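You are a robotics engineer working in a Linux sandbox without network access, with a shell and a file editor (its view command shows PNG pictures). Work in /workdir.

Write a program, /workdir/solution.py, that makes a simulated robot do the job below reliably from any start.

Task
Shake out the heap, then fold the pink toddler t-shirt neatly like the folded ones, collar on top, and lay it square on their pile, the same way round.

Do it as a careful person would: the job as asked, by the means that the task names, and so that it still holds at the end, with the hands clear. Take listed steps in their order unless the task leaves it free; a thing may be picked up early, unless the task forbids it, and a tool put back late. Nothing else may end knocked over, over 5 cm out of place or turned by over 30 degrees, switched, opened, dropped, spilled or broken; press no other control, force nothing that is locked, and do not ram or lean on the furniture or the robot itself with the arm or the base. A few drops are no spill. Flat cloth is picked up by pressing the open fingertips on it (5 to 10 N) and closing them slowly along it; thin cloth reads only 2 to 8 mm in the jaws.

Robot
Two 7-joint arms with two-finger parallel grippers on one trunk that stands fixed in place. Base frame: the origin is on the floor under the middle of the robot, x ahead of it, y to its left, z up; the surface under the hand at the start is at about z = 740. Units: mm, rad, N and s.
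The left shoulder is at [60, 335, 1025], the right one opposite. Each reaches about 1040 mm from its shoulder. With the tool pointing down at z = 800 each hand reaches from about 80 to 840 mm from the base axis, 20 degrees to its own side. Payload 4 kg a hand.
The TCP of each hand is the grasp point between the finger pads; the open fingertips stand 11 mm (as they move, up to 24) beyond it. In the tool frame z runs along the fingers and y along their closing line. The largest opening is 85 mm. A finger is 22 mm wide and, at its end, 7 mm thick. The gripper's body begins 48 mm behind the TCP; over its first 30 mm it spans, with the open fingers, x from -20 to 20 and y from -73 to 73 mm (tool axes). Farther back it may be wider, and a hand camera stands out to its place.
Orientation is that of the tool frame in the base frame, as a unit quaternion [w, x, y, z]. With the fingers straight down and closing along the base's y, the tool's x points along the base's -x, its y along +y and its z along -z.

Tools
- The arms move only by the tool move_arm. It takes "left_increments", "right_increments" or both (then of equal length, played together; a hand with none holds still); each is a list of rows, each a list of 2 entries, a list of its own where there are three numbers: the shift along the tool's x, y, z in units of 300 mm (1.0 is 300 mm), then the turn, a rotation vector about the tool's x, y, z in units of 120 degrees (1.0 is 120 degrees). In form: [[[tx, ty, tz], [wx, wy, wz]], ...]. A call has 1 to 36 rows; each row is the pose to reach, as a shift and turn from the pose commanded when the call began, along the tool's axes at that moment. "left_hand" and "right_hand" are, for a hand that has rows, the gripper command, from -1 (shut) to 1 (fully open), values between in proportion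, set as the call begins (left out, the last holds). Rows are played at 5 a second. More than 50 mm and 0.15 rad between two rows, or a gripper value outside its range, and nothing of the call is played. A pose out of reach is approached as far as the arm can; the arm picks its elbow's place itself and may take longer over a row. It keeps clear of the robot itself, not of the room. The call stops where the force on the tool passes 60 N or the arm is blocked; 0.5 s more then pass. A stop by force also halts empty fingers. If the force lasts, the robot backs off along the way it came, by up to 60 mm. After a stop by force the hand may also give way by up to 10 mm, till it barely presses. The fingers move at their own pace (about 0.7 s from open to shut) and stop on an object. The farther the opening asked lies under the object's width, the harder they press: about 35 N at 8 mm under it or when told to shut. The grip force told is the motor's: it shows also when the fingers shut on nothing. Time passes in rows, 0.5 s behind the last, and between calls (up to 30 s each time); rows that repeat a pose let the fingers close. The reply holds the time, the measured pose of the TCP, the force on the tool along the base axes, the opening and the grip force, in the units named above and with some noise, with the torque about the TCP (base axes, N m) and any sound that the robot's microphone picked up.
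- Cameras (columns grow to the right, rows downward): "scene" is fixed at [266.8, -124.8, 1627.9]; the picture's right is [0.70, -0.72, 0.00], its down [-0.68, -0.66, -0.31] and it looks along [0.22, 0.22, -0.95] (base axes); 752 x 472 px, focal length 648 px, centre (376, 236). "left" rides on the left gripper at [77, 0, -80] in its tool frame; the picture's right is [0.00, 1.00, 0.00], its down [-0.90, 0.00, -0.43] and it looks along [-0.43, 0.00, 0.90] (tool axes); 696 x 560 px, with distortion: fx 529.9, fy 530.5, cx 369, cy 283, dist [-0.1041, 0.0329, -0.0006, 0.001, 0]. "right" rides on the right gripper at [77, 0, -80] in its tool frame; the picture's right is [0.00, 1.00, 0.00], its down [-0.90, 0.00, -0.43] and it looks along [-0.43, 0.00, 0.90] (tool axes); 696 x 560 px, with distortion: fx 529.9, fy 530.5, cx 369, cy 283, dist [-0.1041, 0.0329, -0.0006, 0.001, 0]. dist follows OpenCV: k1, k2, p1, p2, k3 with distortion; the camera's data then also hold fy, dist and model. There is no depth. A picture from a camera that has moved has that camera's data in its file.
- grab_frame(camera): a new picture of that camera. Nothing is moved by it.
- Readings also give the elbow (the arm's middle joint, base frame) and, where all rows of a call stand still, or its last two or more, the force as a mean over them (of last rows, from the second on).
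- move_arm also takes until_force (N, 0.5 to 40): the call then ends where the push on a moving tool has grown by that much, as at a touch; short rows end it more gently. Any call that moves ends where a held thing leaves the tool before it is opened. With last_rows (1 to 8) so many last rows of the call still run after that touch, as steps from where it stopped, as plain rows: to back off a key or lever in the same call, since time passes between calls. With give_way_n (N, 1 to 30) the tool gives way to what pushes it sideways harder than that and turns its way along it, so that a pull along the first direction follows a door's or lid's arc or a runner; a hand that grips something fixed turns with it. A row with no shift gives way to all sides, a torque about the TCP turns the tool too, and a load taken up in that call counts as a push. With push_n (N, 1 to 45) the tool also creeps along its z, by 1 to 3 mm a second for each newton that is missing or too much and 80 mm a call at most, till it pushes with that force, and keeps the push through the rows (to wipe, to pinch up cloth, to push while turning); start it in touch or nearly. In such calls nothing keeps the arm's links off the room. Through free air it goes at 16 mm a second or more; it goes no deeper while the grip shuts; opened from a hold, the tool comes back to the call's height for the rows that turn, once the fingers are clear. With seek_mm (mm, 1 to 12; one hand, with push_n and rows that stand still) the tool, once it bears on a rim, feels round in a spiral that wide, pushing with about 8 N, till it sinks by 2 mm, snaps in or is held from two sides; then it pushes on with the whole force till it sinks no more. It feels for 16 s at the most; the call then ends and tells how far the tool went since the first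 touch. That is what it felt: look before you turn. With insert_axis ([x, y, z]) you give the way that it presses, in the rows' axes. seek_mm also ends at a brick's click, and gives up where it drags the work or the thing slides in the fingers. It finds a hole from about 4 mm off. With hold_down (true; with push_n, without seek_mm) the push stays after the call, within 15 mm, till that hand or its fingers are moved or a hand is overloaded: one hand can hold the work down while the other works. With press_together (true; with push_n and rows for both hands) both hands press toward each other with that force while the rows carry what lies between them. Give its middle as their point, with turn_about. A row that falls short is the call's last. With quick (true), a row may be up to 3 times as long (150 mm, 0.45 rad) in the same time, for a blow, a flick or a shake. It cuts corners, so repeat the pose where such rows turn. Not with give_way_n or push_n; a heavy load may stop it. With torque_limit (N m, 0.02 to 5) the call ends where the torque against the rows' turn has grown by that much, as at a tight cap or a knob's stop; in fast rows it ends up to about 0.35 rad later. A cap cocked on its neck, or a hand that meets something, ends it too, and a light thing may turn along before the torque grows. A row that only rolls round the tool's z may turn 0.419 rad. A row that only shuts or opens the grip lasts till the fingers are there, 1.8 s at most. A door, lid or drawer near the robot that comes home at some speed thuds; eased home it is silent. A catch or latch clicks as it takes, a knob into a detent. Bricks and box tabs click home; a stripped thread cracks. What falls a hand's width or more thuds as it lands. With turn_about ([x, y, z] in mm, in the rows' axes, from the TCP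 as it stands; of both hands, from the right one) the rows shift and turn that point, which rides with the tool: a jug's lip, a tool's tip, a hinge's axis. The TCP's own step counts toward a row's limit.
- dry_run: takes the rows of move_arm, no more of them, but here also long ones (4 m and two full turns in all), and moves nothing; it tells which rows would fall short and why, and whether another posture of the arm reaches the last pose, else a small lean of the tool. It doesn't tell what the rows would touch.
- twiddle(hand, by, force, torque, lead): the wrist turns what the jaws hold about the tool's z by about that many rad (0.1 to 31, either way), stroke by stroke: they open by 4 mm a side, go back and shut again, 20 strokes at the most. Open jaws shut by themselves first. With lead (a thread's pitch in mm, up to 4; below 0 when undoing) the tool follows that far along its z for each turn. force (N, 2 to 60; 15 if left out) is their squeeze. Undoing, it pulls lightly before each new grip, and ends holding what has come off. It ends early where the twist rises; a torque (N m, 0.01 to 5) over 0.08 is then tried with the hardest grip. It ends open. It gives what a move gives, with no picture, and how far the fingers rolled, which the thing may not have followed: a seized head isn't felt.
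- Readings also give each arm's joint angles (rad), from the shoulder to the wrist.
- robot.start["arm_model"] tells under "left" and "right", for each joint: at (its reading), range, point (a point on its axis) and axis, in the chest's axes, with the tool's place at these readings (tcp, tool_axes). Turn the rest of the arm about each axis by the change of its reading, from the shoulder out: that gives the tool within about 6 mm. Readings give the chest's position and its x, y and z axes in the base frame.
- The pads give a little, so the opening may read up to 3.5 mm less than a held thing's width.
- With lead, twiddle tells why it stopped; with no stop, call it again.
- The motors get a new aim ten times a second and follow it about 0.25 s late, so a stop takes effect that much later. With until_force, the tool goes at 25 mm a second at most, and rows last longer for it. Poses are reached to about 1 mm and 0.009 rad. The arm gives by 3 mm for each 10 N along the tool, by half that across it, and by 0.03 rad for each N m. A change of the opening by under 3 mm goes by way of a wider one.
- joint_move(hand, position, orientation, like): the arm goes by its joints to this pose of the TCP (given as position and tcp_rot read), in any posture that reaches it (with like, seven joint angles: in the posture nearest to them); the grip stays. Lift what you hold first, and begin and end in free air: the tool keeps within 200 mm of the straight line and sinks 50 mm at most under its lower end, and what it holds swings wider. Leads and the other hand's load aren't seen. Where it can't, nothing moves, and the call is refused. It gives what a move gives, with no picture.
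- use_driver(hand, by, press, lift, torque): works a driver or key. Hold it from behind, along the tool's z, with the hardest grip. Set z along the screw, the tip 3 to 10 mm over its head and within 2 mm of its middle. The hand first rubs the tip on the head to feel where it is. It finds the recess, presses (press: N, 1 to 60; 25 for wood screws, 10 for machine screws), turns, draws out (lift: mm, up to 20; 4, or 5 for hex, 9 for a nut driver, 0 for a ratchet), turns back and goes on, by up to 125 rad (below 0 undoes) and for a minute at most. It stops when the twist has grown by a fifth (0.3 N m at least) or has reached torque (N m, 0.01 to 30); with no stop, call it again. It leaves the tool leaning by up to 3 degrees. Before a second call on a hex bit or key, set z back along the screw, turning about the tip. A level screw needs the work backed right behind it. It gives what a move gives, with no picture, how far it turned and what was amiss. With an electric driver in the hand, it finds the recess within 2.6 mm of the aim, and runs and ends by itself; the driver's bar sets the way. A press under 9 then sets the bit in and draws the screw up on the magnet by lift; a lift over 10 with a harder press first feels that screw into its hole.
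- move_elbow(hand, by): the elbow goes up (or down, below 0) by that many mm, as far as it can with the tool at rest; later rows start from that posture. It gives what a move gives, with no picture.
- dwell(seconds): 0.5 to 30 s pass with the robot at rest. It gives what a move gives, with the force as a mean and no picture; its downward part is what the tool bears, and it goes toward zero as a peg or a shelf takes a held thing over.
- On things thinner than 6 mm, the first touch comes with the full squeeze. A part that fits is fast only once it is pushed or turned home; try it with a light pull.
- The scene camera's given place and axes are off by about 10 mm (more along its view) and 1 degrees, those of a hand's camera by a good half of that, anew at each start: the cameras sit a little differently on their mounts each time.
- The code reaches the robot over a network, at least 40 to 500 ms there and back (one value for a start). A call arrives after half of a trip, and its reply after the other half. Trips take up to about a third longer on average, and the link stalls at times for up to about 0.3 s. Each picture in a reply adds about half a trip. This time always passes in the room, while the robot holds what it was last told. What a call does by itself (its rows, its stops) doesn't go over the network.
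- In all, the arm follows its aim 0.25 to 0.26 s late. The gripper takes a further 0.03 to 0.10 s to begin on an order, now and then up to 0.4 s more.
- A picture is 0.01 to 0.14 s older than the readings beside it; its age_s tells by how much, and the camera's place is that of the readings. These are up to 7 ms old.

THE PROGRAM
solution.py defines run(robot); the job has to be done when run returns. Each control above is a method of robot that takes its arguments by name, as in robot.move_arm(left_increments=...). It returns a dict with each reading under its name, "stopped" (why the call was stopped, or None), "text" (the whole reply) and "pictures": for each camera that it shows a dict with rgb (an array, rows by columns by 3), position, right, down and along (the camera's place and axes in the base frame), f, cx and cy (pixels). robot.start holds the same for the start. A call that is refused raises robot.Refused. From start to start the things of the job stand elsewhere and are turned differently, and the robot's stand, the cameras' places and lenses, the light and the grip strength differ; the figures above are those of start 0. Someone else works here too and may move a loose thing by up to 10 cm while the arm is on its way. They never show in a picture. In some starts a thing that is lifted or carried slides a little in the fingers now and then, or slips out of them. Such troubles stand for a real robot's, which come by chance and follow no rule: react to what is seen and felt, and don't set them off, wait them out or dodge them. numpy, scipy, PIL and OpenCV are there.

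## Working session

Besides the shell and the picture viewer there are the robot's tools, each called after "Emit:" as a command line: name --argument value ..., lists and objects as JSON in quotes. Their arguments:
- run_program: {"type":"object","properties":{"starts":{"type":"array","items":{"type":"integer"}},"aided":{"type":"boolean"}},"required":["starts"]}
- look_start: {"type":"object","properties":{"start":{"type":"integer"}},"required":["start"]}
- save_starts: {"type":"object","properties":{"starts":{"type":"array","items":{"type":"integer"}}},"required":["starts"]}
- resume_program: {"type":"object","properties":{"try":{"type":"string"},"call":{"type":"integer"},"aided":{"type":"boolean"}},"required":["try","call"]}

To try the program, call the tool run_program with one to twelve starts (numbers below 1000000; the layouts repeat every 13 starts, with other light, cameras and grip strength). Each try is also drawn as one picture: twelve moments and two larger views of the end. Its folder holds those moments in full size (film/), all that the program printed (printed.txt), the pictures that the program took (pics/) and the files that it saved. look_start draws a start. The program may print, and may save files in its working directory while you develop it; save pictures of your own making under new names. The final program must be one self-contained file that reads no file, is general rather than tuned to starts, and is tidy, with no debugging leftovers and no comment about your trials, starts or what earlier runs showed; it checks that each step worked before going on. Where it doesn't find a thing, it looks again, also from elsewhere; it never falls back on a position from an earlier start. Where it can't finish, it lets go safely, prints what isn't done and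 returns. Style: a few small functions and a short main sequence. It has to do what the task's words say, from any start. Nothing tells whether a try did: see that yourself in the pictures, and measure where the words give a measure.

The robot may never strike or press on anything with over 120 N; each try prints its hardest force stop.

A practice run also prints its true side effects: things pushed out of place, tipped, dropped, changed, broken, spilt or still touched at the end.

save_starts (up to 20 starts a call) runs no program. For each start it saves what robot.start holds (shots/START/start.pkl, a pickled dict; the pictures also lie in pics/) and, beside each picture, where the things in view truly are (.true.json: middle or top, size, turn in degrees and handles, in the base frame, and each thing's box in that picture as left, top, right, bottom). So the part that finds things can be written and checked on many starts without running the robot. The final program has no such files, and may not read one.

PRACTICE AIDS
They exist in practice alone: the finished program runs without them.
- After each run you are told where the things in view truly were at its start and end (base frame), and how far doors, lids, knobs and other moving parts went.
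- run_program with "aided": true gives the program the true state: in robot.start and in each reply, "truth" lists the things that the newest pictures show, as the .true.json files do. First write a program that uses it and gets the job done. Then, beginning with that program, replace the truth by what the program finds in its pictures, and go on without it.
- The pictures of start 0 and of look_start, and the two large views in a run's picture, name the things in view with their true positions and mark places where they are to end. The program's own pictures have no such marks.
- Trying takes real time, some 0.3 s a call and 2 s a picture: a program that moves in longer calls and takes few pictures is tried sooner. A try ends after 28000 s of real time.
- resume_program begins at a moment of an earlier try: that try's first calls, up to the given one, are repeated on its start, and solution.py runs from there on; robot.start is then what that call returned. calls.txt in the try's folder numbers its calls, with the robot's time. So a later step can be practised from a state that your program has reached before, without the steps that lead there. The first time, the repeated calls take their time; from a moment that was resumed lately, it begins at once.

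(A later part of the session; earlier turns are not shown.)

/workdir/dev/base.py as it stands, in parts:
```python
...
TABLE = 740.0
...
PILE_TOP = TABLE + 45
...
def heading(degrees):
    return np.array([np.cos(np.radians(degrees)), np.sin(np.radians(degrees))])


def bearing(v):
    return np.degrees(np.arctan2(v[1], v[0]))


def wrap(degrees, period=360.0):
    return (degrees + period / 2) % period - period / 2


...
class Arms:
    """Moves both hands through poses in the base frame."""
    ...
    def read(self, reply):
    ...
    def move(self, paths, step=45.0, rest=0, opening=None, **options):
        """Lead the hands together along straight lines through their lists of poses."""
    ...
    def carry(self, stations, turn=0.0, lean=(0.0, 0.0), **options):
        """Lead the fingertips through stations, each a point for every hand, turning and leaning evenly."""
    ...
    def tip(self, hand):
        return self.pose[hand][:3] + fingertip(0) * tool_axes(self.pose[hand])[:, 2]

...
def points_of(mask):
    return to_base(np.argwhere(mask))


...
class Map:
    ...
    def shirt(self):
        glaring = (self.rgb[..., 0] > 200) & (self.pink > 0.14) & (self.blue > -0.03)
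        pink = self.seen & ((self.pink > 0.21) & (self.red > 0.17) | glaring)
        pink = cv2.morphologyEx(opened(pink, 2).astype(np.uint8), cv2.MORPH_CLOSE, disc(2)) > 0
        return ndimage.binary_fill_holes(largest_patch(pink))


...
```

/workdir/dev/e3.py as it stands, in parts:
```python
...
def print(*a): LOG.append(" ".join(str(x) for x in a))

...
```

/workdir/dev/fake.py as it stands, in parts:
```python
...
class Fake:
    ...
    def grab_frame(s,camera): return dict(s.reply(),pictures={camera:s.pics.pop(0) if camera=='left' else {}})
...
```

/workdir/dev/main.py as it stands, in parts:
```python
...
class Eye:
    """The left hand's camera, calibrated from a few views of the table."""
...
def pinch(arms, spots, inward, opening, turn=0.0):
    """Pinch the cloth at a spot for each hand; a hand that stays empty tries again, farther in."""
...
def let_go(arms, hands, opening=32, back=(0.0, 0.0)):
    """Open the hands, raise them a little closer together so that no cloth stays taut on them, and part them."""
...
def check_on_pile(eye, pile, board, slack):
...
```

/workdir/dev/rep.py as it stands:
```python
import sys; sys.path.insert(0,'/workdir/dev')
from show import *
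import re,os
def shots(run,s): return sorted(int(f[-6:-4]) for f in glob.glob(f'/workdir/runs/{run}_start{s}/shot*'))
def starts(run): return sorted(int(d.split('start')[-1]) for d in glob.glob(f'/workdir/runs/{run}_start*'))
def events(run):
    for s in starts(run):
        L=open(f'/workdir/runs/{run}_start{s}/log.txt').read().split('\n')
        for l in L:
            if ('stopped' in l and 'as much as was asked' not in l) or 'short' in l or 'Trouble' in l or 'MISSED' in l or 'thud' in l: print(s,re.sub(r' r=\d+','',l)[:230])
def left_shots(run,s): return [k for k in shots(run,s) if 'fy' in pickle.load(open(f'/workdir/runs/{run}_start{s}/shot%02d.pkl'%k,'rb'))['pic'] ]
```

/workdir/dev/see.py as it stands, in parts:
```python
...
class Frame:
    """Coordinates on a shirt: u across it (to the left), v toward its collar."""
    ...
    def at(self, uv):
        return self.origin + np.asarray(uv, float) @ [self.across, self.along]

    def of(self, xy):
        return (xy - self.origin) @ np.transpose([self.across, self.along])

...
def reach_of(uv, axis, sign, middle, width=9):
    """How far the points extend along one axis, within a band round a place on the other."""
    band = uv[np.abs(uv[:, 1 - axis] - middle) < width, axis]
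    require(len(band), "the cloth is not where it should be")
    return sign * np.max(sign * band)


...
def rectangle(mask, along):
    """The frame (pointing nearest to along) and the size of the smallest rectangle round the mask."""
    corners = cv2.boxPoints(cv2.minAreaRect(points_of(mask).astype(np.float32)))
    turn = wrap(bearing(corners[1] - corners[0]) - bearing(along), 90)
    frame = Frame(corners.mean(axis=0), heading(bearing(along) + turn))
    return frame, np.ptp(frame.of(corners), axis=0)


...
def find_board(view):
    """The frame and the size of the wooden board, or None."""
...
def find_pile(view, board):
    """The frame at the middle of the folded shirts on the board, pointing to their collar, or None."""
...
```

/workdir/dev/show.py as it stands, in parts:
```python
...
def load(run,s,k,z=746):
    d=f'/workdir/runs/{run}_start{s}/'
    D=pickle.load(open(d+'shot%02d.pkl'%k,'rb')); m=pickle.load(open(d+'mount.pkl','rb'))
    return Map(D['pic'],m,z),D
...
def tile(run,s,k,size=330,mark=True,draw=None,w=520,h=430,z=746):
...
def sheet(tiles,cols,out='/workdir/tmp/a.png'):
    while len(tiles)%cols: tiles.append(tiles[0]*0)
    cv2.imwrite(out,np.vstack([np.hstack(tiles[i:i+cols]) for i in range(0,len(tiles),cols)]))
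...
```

View /workdir/tmp/a.png

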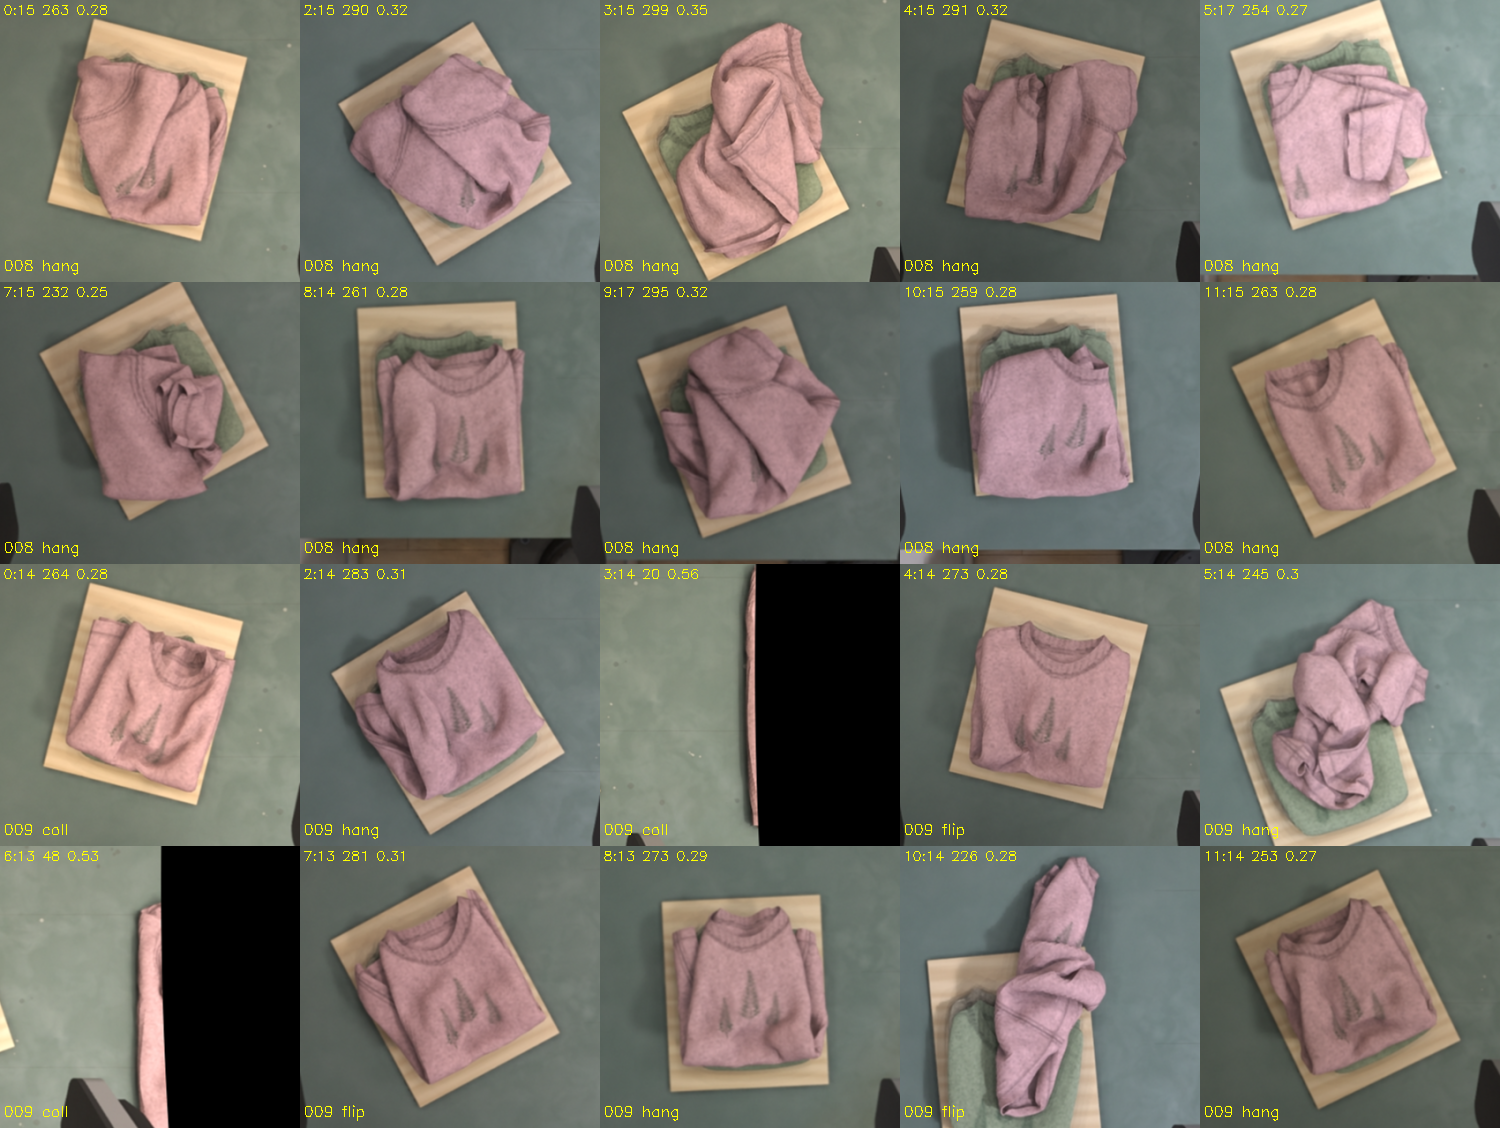

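```bash
cd /workdir && sed -n 140,170p runs/013_start1029/log.txt | cut -c1-200; sed -n 130,142p runs/013_start1029/calls.txt | cut -c1-150
cat > tmp/state.py <<'E'
import sys; sys.path.insert(0,'/workdir/dev')
from rep import *
def log(*a): pass
exec(open('/workdir/dev/see.py').read())
run,s,kp,ks=sys.argv[1],sys.argv[2],int(sys.argv[3]),int(sys.argv[4])
M,D=load(run,s,kp,TABLE+5); board,size=find_board(M)
pile=find_pile(load(run,s,kp,PILE_TOP-10)[0],board)
M,D=load(run,s,ks,TABLE+12); mask=M.shirt()
packet,size=rectangle(mask,(1,0))
uv = packet.of(points_of(mask))
v = reach_of(uv, 1, -1, 0, 30)
u = (reach_of(uv, 0, 1, v + 30) + reach_of(uv, 0, -1, v + 30)) / 2
m=pickle.load(open(f'/workdir/runs/{run}_start{s}/mount.pkl','rb'))
print('MOUNT=np.array(%s)'%np.round(m,5).tolist())
for n,f in (('PILE',pile),('BOARD',board),('PACKET',packet)): print('%s=Frame(%s,%s)'%(n,np.round(f.origin,1).tolist(),np.round(f.along,4).tolist()))
print('U,V=%.1f,%.1f'%(u,v))
E
```

```text
#124 press_and_close<pinch t=264.4 r=1587 | l [430, -6, 767] F[-0.6, -0.1, 5.6] w29.9 e72 | r [434, -131, 768] F[0.1, -0.1, 4.9] w30.0 e-280 
#125 press_and_close<pinch t=270.2 r=1666 | l [430, -7, 768] F[2.4, 0.5, 6.6] w3.5 e73 | r [436, -130, 768] F[0.7, -0.4, 5.9] w4.1 e-280 
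#126 fold<fold_in_half t=276.2 r=1724 | l [725, -2, 782] F[1.5, -0.1, 0.8] w3.5 e118 | r [721, -131, 786] F[-0.9, 0.4, 0.4] w4.1 e-276 
#127 let_go<fold t=277.6 r=1736 | l [725, -3, 783] F[-0.1, -0.7, 0.1] w29.5 e120 | r [721, -131, 786] F[-0.1, 0.1, -0.1] w30.1 e-276 
#128 let_go<fold t=279.5 r=1752 | l [726, 51, 942] F[-0.1, -0.7, -1.5] w29.5 e160 | r [720, -188, 942] F[0.6, 0.0, -0.3] w30.1 e-308 
#129 pile<fold_and_stack t=282.5 r=1756 | l [534, 371, 1244] F[0.6, 0.1, 0.8] w85.1 e351 | r [501, -480, 997] F[-0.4, 0.7, 0.2] w85.2 e-588 
#130 pile<fold_and_stack t=283.9 r=1757 
#131 pile<fold_and_stack<run shot17 (0.28, [[758.0, -111.0, 744.0], [758.0, -21.0, 746.0], [656.0, -93.0, 753.0], [668.0, -30.0, 757.0]], [742.0, -68.0, 742.0], 775.0)
#132 pile<fold_and_stack t=285.7 r=1760 | l [598, 366, 1150] F[-0.6, 0.1, -0.5] w85.1 e364 | r [500, -481, 999] F[1.0, 0.3, 0.3] w85.2 e-589 
#133 pile<fold_and_stack<run shot18 (0.28, [[758.0, -111.0, 744.0], [758.0, -21.0, 746.0], [656.0, -93.0, 753.0], [668.0, -30.0, 757.0]], [742.0, -68.0, 742.0], 775.0)
pile [154. 164.] 15
#134 shirt<fold_and_stack t=288.6 r=1765 | l [517, -51, 1236] F[-0.4, -0.8, 0.2] w85.1 e203 | r [499, -480, 1000] F[-0.5, 0.9, 0.3] w85.2 e-588 
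#135 shirt<fold_and_stack t=290.0 r=1766 
#136 shirt<fold_and_stack<run shot19 (0.28, [[758.0, -111.0, 744.0], [758.0, -21.0, 746.0], [656.0, -93.0, 753.0], [668.0, -30.0, 757.0]], [742.0, -68.0, 742.0], 775.0)
packet [675. -70.] 1 [163. 172.] 0.94
pinch {'left': [600.0, -74.0, 764.0, 91.0, 0.0, 0.0]} 
#137 pinch<turn_over t=293.7 r=1771 | l [601, -73, 845] F[1.0, 0.2, -0.9] w30.4 e164 | r [499, -480, 1000] F[-0.4, 0.0, -1.4] w29.9 e-588 
#138 pinch<turn_over t=297.6 r=1787 | l [598, -73, 772] F[-0.5, 0.0, 2.6] w30.4 e167 
#139 press_and_close<pinch t=298.9 r=1801 | l [599, -73, 772] F[-1.0, -0.2, 3.5] w30.4 e167 
#140 press_and_close<pinch t=300.2 r=1821 | l [599, -73, 770] F[-0.9, 0.9, 4.7] w3.2 e170 
#141 turn_over<fold_and_stack t=307.1 r=1904 | l [752, -66, 819] F[0.0, -0.1, 0.8] w3.2 e190 
#142 tow_onto<fold_and_stack t=309.4 r=1921 | l [801, 64, 823] F[-0.3, 0.4, 0.0] w3.2 e246 
#143 tow_onto<fold_and_stack t=313.2 r=1946 | l [912, 370, 822] F[0.5, -0.2, 0.4] w2.7 e398 
#144 tow_onto<fold_and_stack t=319.9 r=2003 | l [664, 370, 886] F[-0.3, 1.2, -0.2] w2.7 e374 
#145 tow_onto<fold_and_stack t=322.5 r=2032 | l [571, 319, 823] F[-0.4, 0.6, 1.2] w2.7 e355 
#146 let_go<tow_onto t=323.8 r=2048 | l [570, 319, 822] F[-0.3, -0.1, 0.2] w29.9 e356 
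#147 let_go<tow_onto t=325.5 r=2059 | l [537, 358, 945] F[-1.4, -0.6, -0.5] w29.9 e371 
#148 check_on_pile<fold_and_stack t=328.2 r=2062 | l [598, 364, 1150] F[0.3, 0.2, -0.5] w85.0 e524 | r [501, -480, 1000] F[-0.1, -0.4, 1.2] w85.1 e-587 
#149 check_on_pile<fold_and_stack<run shot20 (0.31, [[603.0, 489.0, 750.0], [715.0, 379.0, 802.0], [602.0, 394.0, 798.0], [659.0, 335.0, 801.0]], [704.0, 400.0, 790.0], 826.0)
packet [628. 375.] 36 [187. 181.] 0.83
PRINT Trouble: the folded shirt is untidy
130 283.9 s dwell
131 284.1 s grab_frame
132 285.7 s move_arm
133 285.9 s grab_frame
134 288.6 s move_arm
135 290.0 s dwell
136 290.2 s grab_frame
137 293.7 s move_arm
138 297.6 s move_arm
139 298.9 s move_arm
140 300.2 s move_arm
141 307.1 s move_arm
142 309.4 s move_arm
```

```bash
cd /workdir && python3 tmp/state.py 013 1029 18 19 > dev/st1029.py; cat dev/st1029.py
cat > dev/x1.py <<'E'
def snap(arms, tag):
    p = arms.robot.grab_frame(camera="right")["pictures"]["right"]
    snap.n = getattr(snap, "n", 0) + 1
    im = p["rgb"][:, :, ::-1].copy(); cv2.putText(im, tag, (5, 25), 0, .8, (0, 255, 255), 2)
    cv2.imwrite("w%02d.png" % snap.n, im)

def main(robot):
    arms = Arms(robot)
    eye = Eye.__new__(Eye); eye.arms, eye.mount = arms, MOUNT
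    _pickle.dump(MOUNT, open("mount.pkl", "wb"))
    pile, packet, u, v = PILE, PACKET, U, V
    turn = wrap(bearing(pile.along) - bearing(packet.along)) + 180
    pinch(arms, {"left": packet.at([u, v + 10])}, {"left": packet.along}, 30, turn)
    arms.move({"right": [np.array([620, -350, 900, -270, 0, 35.0])]}, opening=85, step=90, quick=True)
    snap(arms, "pinched")
    roll = (0, 30), (-120, 50), (-100, 110), (-30, 150), (40, 150), (110, 115), (170, 60)
    for way, z in roll:
        arms.carry([{"left": np.r_[packet.at([u, v + way]), TABLE + z]}], step=20)
        if z > 30: snap(arms, f"roll {way} {z}")
    along = packet.along
    radius = trail = 95
    pivot = pile.at([-radius - 10, 130])
    here = np.r_[arms.tip("left")[:2], TABLE + 60]
    way = pivot - (here[:2] - trail * along)
    first = bearing(way) - np.degrees(np.arcsin(min(1, radius / np.linalg.norm(way))))
    last = bearing(pile.along) + 180

    def on_bend(angle):
        z = np.interp(last - angle, [20, 90], [120, 60])
        return np.r_[pivot + radius * heading(angle - 90) + trail * heading(angle), TABLE + z]

    arms.carry([{"left": here + (on_bend(first) - here) * 0.3}], first - bearing(along), step=25)
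    snap(arms, "turned")
    arms.carry([{"left": on_bend(first)}], step=25)
    arms.move({"right": [np.array([730, 90, 980, -270, 0, 20.0])]}, step=90, quick=True)
    snap(arms, "first")
    A = np.linspace(first, last, 11)[1:]
    for k in range(5):
        arms.carry([{"left": on_bend(angle)} for angle in A[2 * k:2 * k + 2]], (last - first) / 5, step=25)
        snap(arms, f"bend {k}")
    for vv, z in ((-31, 37), (-69, 14)):
        arms.carry([{"left": np.r_[pile.at([-4, vv]), PILE_TOP + z]}], step=15)
        snap(arms, f"lay {vv}")
    let_go(arms, ["left"], 30, -40 * pile.along)
    check_on_pile(eye, pile, BOARD, 3)
run = main
E
cat dev/base.py dev/see.py dev/main.py dev/st1029.py dev/x1.py dev/log.py > solution.py; python3 -c "import ast;ast.parse(open('solution.py').read())"
```

```text
MOUNT=np.array([6.31637, 0.40105, -11.24151, -0.0033, 0.00211, -0.00523, 0.00158])
PILE=Frame([627.6, 358.7],[0.8534, 0.5212])
BOARD=Frame([632.1, 366.3],[0.8534, 0.5212])
PACKET=Frame([675.4, -70.2],[0.9997, 0.025])
U,V=-1.9,-85.9
```

Emit:
resume_program --try "013_start1029" --call 135 --aided true

```text
start 1029: the program ran to its end; ended at 352 s after 44 calls; force stops 0; side effects: none; picture: runs/014_start1029/film.png
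truly, at the start (base frame, mm): pink toddler t-shirt middle [527.0, -32.0, 761.0], its own corners (two of the hem, then the upper outer ends) [[443.0, -15.0, 743.0], [456.0, -92.0, 743.0], [529.0, -113.0, 741.0], [527.0, 48.0, 741.0]], the middle of its top edge [555.0, -76.0, 741.0], 25% lying open; folded toddler t-shirt middle [627.0, 361.0, 776.0], turned -57.0 degrees; folded toddler t-shirt middle [631.0, 369.0, 756.0], turned -60.0 degrees; shirt board middle [629.0, 368.0, 743.0], turned -59.0 degrees
truly, at the end (base frame, mm): pink toddler t-shirt middle [638.0, 368.0, 803.0], its own corners (two of the hem, then the upper outer ends) [[658.0, 472.0, 777.0], [722.0, 359.0, 787.0], [675.0, 410.0, 804.0], [692.0, 381.0, 796.0]], the middle of its top edge [706.0, 394.0, 791.0], 27% lying open; folded toddler t-shirt middle [617.0, 355.0, 776.0], turned -58.0 degrees; folded toddler t-shirt middle [629.0, 368.0, 756.0], turned -60.0 degrees; shirt board middle [629.0, 368.0, 743.0], turned -59.0 degrees
```

```bash
cd /workdir; cat > tmp/w.py <<'E'
import sys; sys.path.insert(0,'/workdir/dev')
from rep import *
d=sorted(glob.glob('/workdir/runs/*'))[-1] if len(sys.argv)<2 else '/workdir/runs/'+sys.argv[1]
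T=[cv2.resize(cv2.imread(f),(398,320),interpolation=cv2.INTER_AREA) for f in sorted(glob.glob(d+'/w*.png'))]
run,s=os.path.basename(d).split('_start')
t=tile(run,s,shots(run,s)[-1],398,mark=True,w=398,h=320,z=797); T.append(t)
sheet(T,4)
print(os.popen(f'grep -E "^final|^packet|PRINT|MISS" {d}/log.txt').read())
E
python3 tmp/w.py
```

```text
packet [639. 362.] 29 [181. 182.] 0.77
final [-3. 12.] -3 1264
```

View /workdir/tmp/a.png

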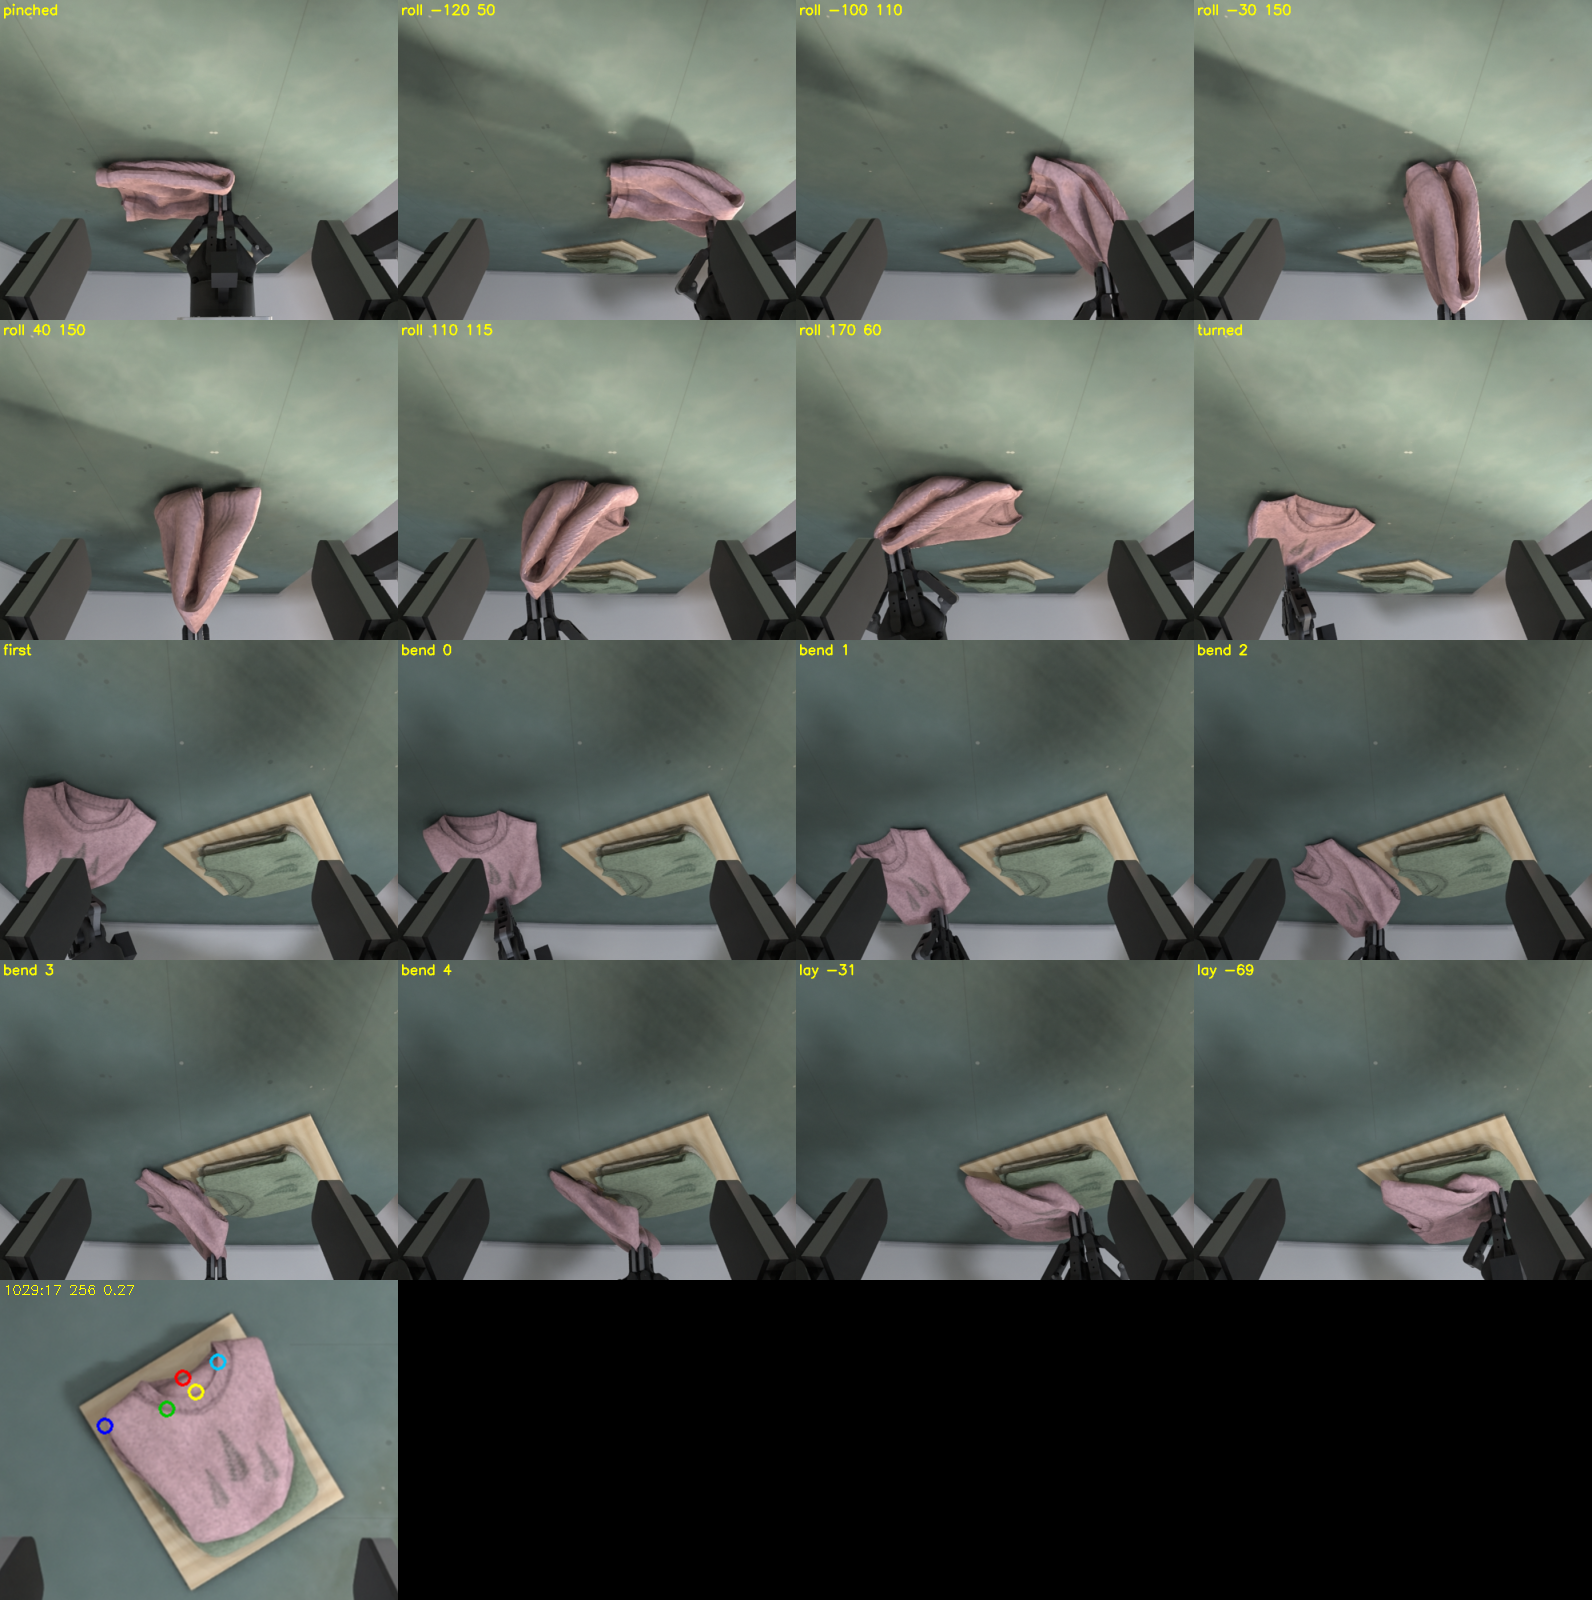

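```bash
cd /workdir && grep -E "shot" runs/014_start1029/log.txt | python3 -c "
import sys,numpy as np
for l in sys.stdin:
    t=eval(l[l.index('('):]); c=np.array(t[1]); n=np.array(t[2])
    print(l[l.index('shot'):][:6], c.astype(int).tolist(), n.astype(int).tolist(), 'hem gap %.0f sleeves %.0f'%(np.linalg.norm(c[0]-c[1]),np.linalg.norm(c[2]-c[3])))
"; for r in 013 010; do for d in runs/${r}_start*; do grep -E "shirt<fold_and_stack<run|check_on_pile<fold_and_stack<run" $d/log.txt | python3 -c "
import sys,numpy as np
o=[]
for l in sys.stdin:
    t=eval(l[l.index('('):]); c=np.array(t[1]); n=np.array(t[2])
    o.append(('pile' if 'check' in l else 'pack')+' %.0f/%.0f z%d,%d'%(np.linalg.norm(c[0]-c[1]),np.linalg.norm(c[2]-c[3]),c[0,2],c[1,2]))
print('$d'[5:],o)
"; done; done
```

```text
shot01 [[751, -111, 745], [748, -22, 746], [652, -93, 749], [661, -32, 758]] [738, -68, 742] hem gap 89 sleeves 62
shot02 [[615, -119, 745], [615, -33, 747], [518, -99, 753], [530, -37, 759]] [604, -77, 742] hem gap 86 sleeves 63
shot03 [[585, -124, 745], [590, -43, 745], [506, -100, 780], [524, -37, 774]] [575, -83, 742] hem gap 81 sleeves 66
shot04 [[588, -123, 742], [590, -43, 745], [556, -102, 811], [566, -33, 798]] [572, -83, 742] hem gap 80 sleeves 71
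shot05 [[635, -110, 742], [631, -23, 742], [617, -98, 768], [637, -57, 760]] [579, -78, 742] hem gap 87 sleeves 46
shot06 [[640, -114, 742], [635, -20, 743], [637, -97, 755], [648, -57, 746]] [592, -76, 742] hem gap 94 sleeves 42
shot07 [[646, -117, 741], [647, -18, 745], [651, -96, 755], [657, -56, 746]] [604, -76, 742] hem gap 99 sleeves 41
shot08 [[786, -58, 741], [702, -2, 743], [770, -41, 754], [740, -14, 746]] [727, -69, 742] hem gap 101 sleeves 41
shot09 [[920, 248, 741], [829, 291, 746], [901, 263, 754], [867, 285, 746]] [863, 229, 742] hem gap 101 sleeves 41
shot10 [[947, 321, 741], [845, 314, 745], [922, 324, 754], [882, 327, 746]] [905, 277, 742] hem gap 102 sleeves 41
shot11 [[933, 394, 741], [844, 340, 744], [907, 385, 755], [871, 369, 745]] [912, 336, 742] hem gap 104 sleeves 41
shot12 [[870, 454, 741], [815, 367, 744], [851, 434, 753], [826, 405, 746]] [880, 391, 742] hem gap 103 sleeves 39
shot13 [[770, 493, 742], [788, 385, 742], [777, 460, 753], [771, 422, 746]] [822, 438, 742] hem gap 109 sleeves 39
shot14 [[704, 493, 742], [769, 384, 745], [732, 444, 763], [741, 409, 755]] [766, 428, 743] hem gap 127 sleeves 37
shot15 [[679, 484, 761], [743, 371, 765], [706, 428, 795], [718, 396, 783]] [732, 410, 777] hem gap 130 sleeves 36
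shot16 [[658, 472, 779], [721, 357, 789], [675, 409, 806], [691, 380, 797]] [706, 392, 794] hem gap 132 sleeves 34
shot17 [[658, 472, 777], [722, 359, 787], [675, 410, 804], [692, 381, 796]] [706, 394, 791] hem gap 130 sleeves 35
013_start1007 ['pack 74/71 z748,743', 'pile 144/77 z762,797']
013_start1009 ['pack 102/71 z745,753', 'pile 134/74 z801,799']
013_start1023 ['pack 91/65 z751,754', 'pile 118/79 z795,797']
013_start1029 ['pack 90/64 z744,746', 'pile 165/82 z750,802', 'pack 115/47 z742,743', 'pile 158/54 z748,797']
013_start1039 []
013_start26 ['pack 98/82 z745,745', 'pile 134/90 z792,784']
013_start27 ['pack 82/46 z743,745', 'pile 134/48 z782,799']
013_start29 ['pack 86/63 z742,742', 'pile 147/64 z785,798']
013_start30 ['pack 92/31 z742,741', 'pile 126/24 z787,795']
013_start31 ['pack 113/35 z742,743', 'pile 181/60 z769,793']
013_start33 ['pack 103/18 z742,750', 'pile 166/31 z742,798']
013_start36 ['pack 101/43 z752,752', 'pile 157/37 z784,797']
010_start13 ['pack 72/36 z751,754', 'pile 86/33 z798,798']
010_start14 []
010_start15 ['pack 58/40 z753,754', 'pile 69/47 z797,797']
010_start16 ['pack 73/59 z743,746', 'pile 95/67 z791,795']
010_start17 ['pack 80/39 z751,753', 'pile 92/39 z796,797']
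010_start18 ['pack 90/25 z751,753']
010_start19 []
010_start20 ['pack 106/47 z742,748', 'pile 134/45 z782,796']
010_start21 []
010_start22 ['pack 78/78 z750,750', 'pile 78/71 z794,796']
010_start23 ['pack 107/60 z742,743', 'pile 129/60 z786,795']
010_start24 ['pack 78/61 z752,749', 'pile 95/60 z796,794']
```

```bash
cd /workdir && for d in runs/008_start{8,11,10,0,4} runs/009_start{2,8,11,5,4,7,0}; do grep -E "shot" $d/log.txt | grep "(" | tail -3 | python3 -c "
import sys,numpy as np
o=[]
for l in sys.stdin:
    t=eval(l[l.index('('):]); c=np.array(t[1]); n=np.array(t[2])
    o.append(' %.0f/%.0f z%d,%d'%(np.linalg.norm(c[0]-c[1]),np.linalg.norm(c[2]-c[3]),c[0,2],c[1,2]))
print('$d'[5:],o)
"; done
cat > dev/x2.py <<'E'
def snap(arms, tag):
    p = arms.robot.grab_frame(camera="right")["pictures"]["right"]
    snap.n = getattr(snap, "n", 0) + 1
    im = p["rgb"][::-1, ::-1, ::-1].copy(); cv2.putText(im, tag, (5, 545), 0, .8, (0, 255, 255), 2)
    cv2.imwrite("w%02d.png" % snap.n, im)

def main(robot):
    arms = Arms(robot)
    eye = Eye.__new__(Eye); eye.arms, eye.mount = arms, MOUNT
    _pickle.dump(MOUNT, open("mount.pkl", "wb"))
    pile, packet, u, v = PILE, PACKET, U, V
    turn = wrap(bearing(pile.along) - bearing(packet.along)) + 180
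    pinch(arms, {"left": packet.at([u, v + 10])}, {"left": packet.along}, 30, turn)
    arms.move({"right": [np.array([620, -380, 950, -270, 0, 50.0])]}, opening=85, step=90, quick=True)
    arms.carry([{"left": np.r_[packet.at([u, v + way]), TABLE + z]} for way, z in ((0, 30), (-20, 100), (30, 170), (90, 215), (100, 270))], step=25)
    snap(arms, "lifted")
    start = np.r_[pile.at([0, 125]), PILE_TOP + 225]
    here = arms.tip("left")
    arms.carry([{"left": here + (start - here) * part} for part in (0.25, 0.5)], turn / 2, step=30)
    snap(arms, "half")
    arms.carry([{"left": here + (start - here) * part} for part in (0.75, 1)], turn / 2, step=30)
    arms.move({"right": [np.array([780, 60, 950, -270, 0, 35.0])]}, step=90, quick=True)
    snap(arms, "there")
    for vv, z in ((125, 150), (80, 140), (30, 112), (-20, 68), (-50, 36), (-69, 14)):
        arms.carry([{"left": np.r_[pile.at([0, vv]), PILE_TOP + z]}], step=15)
        snap(arms, f"lay {vv} {z}")
    let_go(arms, ["left"], 30, -40 * pile.along)
    check_on_pile(eye, pile, BOARD, 3)
run = main
E
cat >> tmp/w.py <<'E'
exec(open('/workdir/dev/see.py').read()); exec(open(f'/workdir/dev/st{s}.py').read())
for l in open(d+'/log.txt'):
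    if 'shot' in l:
        t=eval(l[l.index('('):]); c=np.array(t[1]+[t[2]])
        print(l[l.index('shot'):][:6], np.c_[PILE.of(c[:,:2]),c[:,2]-740].round().astype(int).tolist(), 'gap %.0f %.0f'%(np.linalg.norm(c[0]-c[1]),np.linalg.norm(c[2]-c[3])))
E
cat dev/base.py dev/see.py dev/main.py dev/st1029.py dev/x2.py dev/log.py > solution.py
```

```text
008_start8 [' 77/58 z742,742', ' 101/66 z835,831', ' 151/68 z801,800']
008_start11 [' 79/27 z742,745', ' 69/29 z827,838', ' 88/16 z788,792']
008_start10 [' 106/64 z755,757', ' 119/70 z867,848', ' 142/54 z755,793']
008_start0 [' 79/39 z747,744', ' 34/153 z829,824', ' 47/167 z800,788']
008_start4 [' 106/55 z744,752', ' 91/149 z854,826', ' 131/161 z776,795']
009_start2 [' 95/59 z750,743', ' 95/59 z750,743', ' 147/65 z757,785']
009_start8 [' 124/53 z743,756', ' 124/53 z743,756', ' 150/61 z795,802']
009_start11 [' 95/65 z744,742', ' 95/65 z744,742', ' 128/61 z803,791']
009_start5 [' 87/66 z751,753', ' 87/66 z751,753', ' 29/62 z848,825']
009_start4 [' 78/40 z748,747', ' 78/40 z748,747', ' 117/37 z790,795']
009_start7 [' 122/69 z742,742', ' 122/69 z742,742', ' 164/78 z784,794']
009_start0 [' 80/27 z748,751', ' 80/27 z748,751', ' 92/28 z797,799']
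```

Emit:
resume_program --try "013_start1029" --call 135 --aided true

```text
start 1029: the program ran to its end; ended at 340 s after 30 calls; force stops 0; side effects: none; picture: runs/015_start1029/film.png
truly, at the start (base frame, mm): pink toddler t-shirt middle [527.0, -32.0, 761.0], its own corners (two of the hem, then the upper outer ends) [[443.0, -15.0, 743.0], [456.0, -92.0, 743.0], [529.0, -113.0, 741.0], [527.0, 48.0, 741.0]], the middle of its top edge [555.0, -76.0, 741.0], 25% lying open; folded toddler t-shirt middle [627.0, 361.0, 776.0], turned -57.0 degrees; folded toddler t-shirt middle [631.0, 369.0, 756.0], turned -60.0 degrees; shirt board middle [629.0, 368.0, 743.0], turned -59.0 degrees
truly, at the end (base frame, mm): pink toddler t-shirt middle [638.0, 368.0, 805.0], its own corners (two of the hem, then the upper outer ends) [[681.0, 446.0, 781.0], [703.0, 355.0, 788.0], [669.0, 409.0, 809.0], [695.0, 380.0, 791.0]], the middle of its top edge [716.0, 383.0, 792.0], 24% lying open; folded toddler t-shirt middle [627.0, 361.0, 776.0], turned -57.0 degrees; folded toddler t-shirt middle [631.0, 369.0, 756.0], turned -60.0 degrees; shirt board middle [629.0, 368.0, 743.0], turned -59.0 degrees
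```

```bash
cd /workdir; python3 tmp/w.py
```

```text
packet [638. 362.] 35 [149. 182.] 0.84
final [-3. 11.] 4 324

shot01 [[-446, -207, 108], [-375, -130, 92], [-416, -196, 180], [-375, -147, 164], [-399, -174, 103]] gap 106 66
shot02 [[-210, 30, 100], [-160, -65, 91], [-222, -2, 163], [-179, -52, 146], [-205, -39, 103]] gap 108 69
shot03 [[39, 97, 93], [-45, 78, 96], [9, 133, 137], [-31, 109, 129], [-35, 129, 107]] gap 86 48
shot04 [[41, 90, 29], [-40, 74, 48], [12, 129, 61], [-27, 106, 52], [-33, 127, 32]] gap 85 46
shot05 [[43, 89, 28], [-40, 74, 48], [10, 113, 56], [-28, 93, 43], [-33, 110, 25]] gap 87 45
shot06 [[43, 89, 28], [-40, 74, 48], [11, 108, 51], [-28, 94, 39], [-33, 110, 18]] gap 87 43
shot07 [[39, 96, 28], [-40, 72, 47], [13, 99, 60], [-26, 93, 43], [-32, 116, 32]] gap 85 43
shot08 [[39, 94, 39], [-41, 67, 47], [20, 78, 68], [-21, 80, 50], [-26, 103, 48]] gap 84 44
shot09 [[47, 90, 43], [-43, 63, 50], [21, 60, 71], [-18, 68, 53], [-26, 87, 56]] gap 94 44
shot10 [[47, 91, 41], [-42, 62, 48], [21, 62, 69], [-17, 69, 51], [-25, 88, 52]] gap 94 43
```

View /workdir/tmp/a.png

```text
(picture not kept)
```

```bash
cd /workdir && cat > dev/xs.py <<'E'
def snap(arms, tag):
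    p = arms.robot.grab_frame(camera="right")["pictures"]["right"]
    snap.n = getattr(snap, "n", 0) + 1
    im = p["rgb"][::-1, ::-1, ::-1].copy(); cv2.putText(im, tag, (5, 545), 0, .8, (0, 255, 255), 2)
    cv2.imwrite("w%02d.png" % snap.n, im)
def setup(robot):
    arms = Arms(robot)
    eye = Eye.__new__(Eye); eye.arms, eye.mount = arms, MOUNT
    _pickle.dump(MOUNT, open("mount.pkl", "wb"))
    return arms, eye
E
cat > dev/x3.py <<'E'
def main(robot):
    arms, eye = setup(robot)
    pile, packet, u, v = PILE, PACKET, U, V
    turn = wrap(bearing(pile.along) - bearing(packet.along)) + 180
    pinch(arms, {"left": packet.at([u, v + 10])}, {"left": packet.along}, 30, turn)
    roll = (0, 30), (-120, 50), (-100, 110), (-30, 150), (40, 150), (110, 115), (170, 60)
    arms.carry([{"left": np.r_[packet.at([u, v + way]), TABLE + z]} for way, z in roll], step=20)
    along = packet.along
    radius, trail = 70, 95
    pivot = pile.at([-radius, 195])
    here = np.r_[arms.tip("left")[:2], TABLE + 60]
    way = pivot - (here[:2] - trail * along)
    first = bearing(way) - np.degrees(np.arcsin(min(1, radius / np.linalg.norm(way))))
    last = bearing(pile.along) + 180

    def on_bend(angle):
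        z = np.interp(last - angle, [0, 50], [110, 60])
        return np.r_[pivot + radius * heading(angle - 90) + trail * heading(angle), TABLE + z]

    arms.carry([{"left": here + (on_bend(first) - here) * 0.3}], first - bearing(along), step=25)
    arms.carry([{"left": on_bend(first)}], step=25)
    arms.move({"right": [np.array([740, 40, 1000, -270, 0, 30.0])]}, opening=85, step=90, quick=True)
    snap(arms, "first")
    A = np.linspace(first, last, 11)[1:]
    for k in range(2):
        arms.carry([{"left": on_bend(angle)} for angle in A[5 * k:5 * k + 5]], (last - first) / 2, step=25)
        snap(arms, f"bend {k}")
    for vv, z in ((60, 80), (0, 70), (-50, 45), (-75, 28), (-69, 14)):
        arms.carry([{"left": np.r_[pile.at([0, vv]), PILE_TOP + z]}], step=15)
        snap(arms, f"lay {vv} {z}")
    let_go(arms, ["left"], 30, -40 * pile.along)
    check_on_pile(eye, pile, BOARD, 3)
run = main
E
cat dev/base.py dev/see.py dev/main.py dev/st1029.py dev/xs.py dev/x3.py dev/log.py > solution.py
```

```text
(no output)
```

Emit:
resume_program --try "013_start1029" --call 135 --aided true

```text
start 1029: the program ran to its end; ended at 344 s after 29 calls; force stops 0; side effects: none; picture: runs/016_start1029/film.png
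truly, at the start (base frame, mm): pink toddler t-shirt middle [527.0, -32.0, 761.0], its own corners (two of the hem, then the upper outer ends) [[443.0, -15.0, 743.0], [456.0, -92.0, 743.0], [529.0, -113.0, 741.0], [527.0, 48.0, 741.0]], the middle of its top edge [555.0, -76.0, 741.0], 25% lying open; folded toddler t-shirt middle [627.0, 361.0, 776.0], turned -57.0 degrees; folded toddler t-shirt middle [631.0, 369.0, 756.0], turned -60.0 degrees; shirt board middle [629.0, 368.0, 743.0], turned -59.0 degrees
truly, at the end (base frame, mm): pink toddler t-shirt middle [629.0, 360.0, 800.0], its own corners (two of the hem, then the upper outer ends) [[639.0, 477.0, 789.0], [738.0, 329.0, 775.0], [643.0, 396.0, 797.0], [675.0, 351.0, 791.0]], the middle of its top edge [698.0, 403.0, 778.0], 30% lying open; folded toddler t-shirt middle [619.0, 356.0, 776.0], turned -57.0 degrees; folded toddler t-shirt middle [630.0, 368.0, 756.0], turned -60.0 degrees; shirt board middle [629.0, 368.0, 743.0], turned -59.0 degrees
```

```bash
cd /workdir; python3 tmp/w.py
```

```text
packet [636. 359.] 36 [179. 177.] 0.86
final [-4.  7.] 5 944

shot01 [[-206, 266, 1], [-117, 182, 4], [-160, 267, 14], [-116, 234, 6], [-184, 201, 2]] gap 123 56
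shot02 [[-55, 336, 2], [-100, 222, 5], [-37, 293, 13], [-51, 240, 6], [-107, 290, 2]] gap 123 56
shot03 [[59, 172, 2], [-67, 176, 1], [20, 151, 17], [-33, 136, 8], [-11, 215, 2]] gap 126 56
shot04 [[65, 142, 2], [-69, 144, 8], [20, 117, 28], [-34, 104, 17], [-7, 173, 2]] gap 134 57
shot05 [[91, 120, 19], [-76, 123, 11], [22, 90, 49], [-33, 89, 40], [-2, 125, 8]] gap 167 56
shot06 [[94, 93, 43], [-80, 97, 28], [24, 55, 58], [-31, 59, 51], [1, 96, 31]] gap 174 56
shot07 [[94, 71, 50], [-83, 80, 38], [24, 33, 57], [-31, 36, 51], [0, 83, 40]] gap 178 56
shot08 [[94, 71, 50], [-83, 80, 38], [24, 33, 57], [-31, 36, 51], [0, 83, 40]] gap 178 56
shot09 [[95, 71, 49], [-83, 79, 35], [24, 33, 57], [-31, 36, 51], [1, 83, 38]] gap 179 56
```

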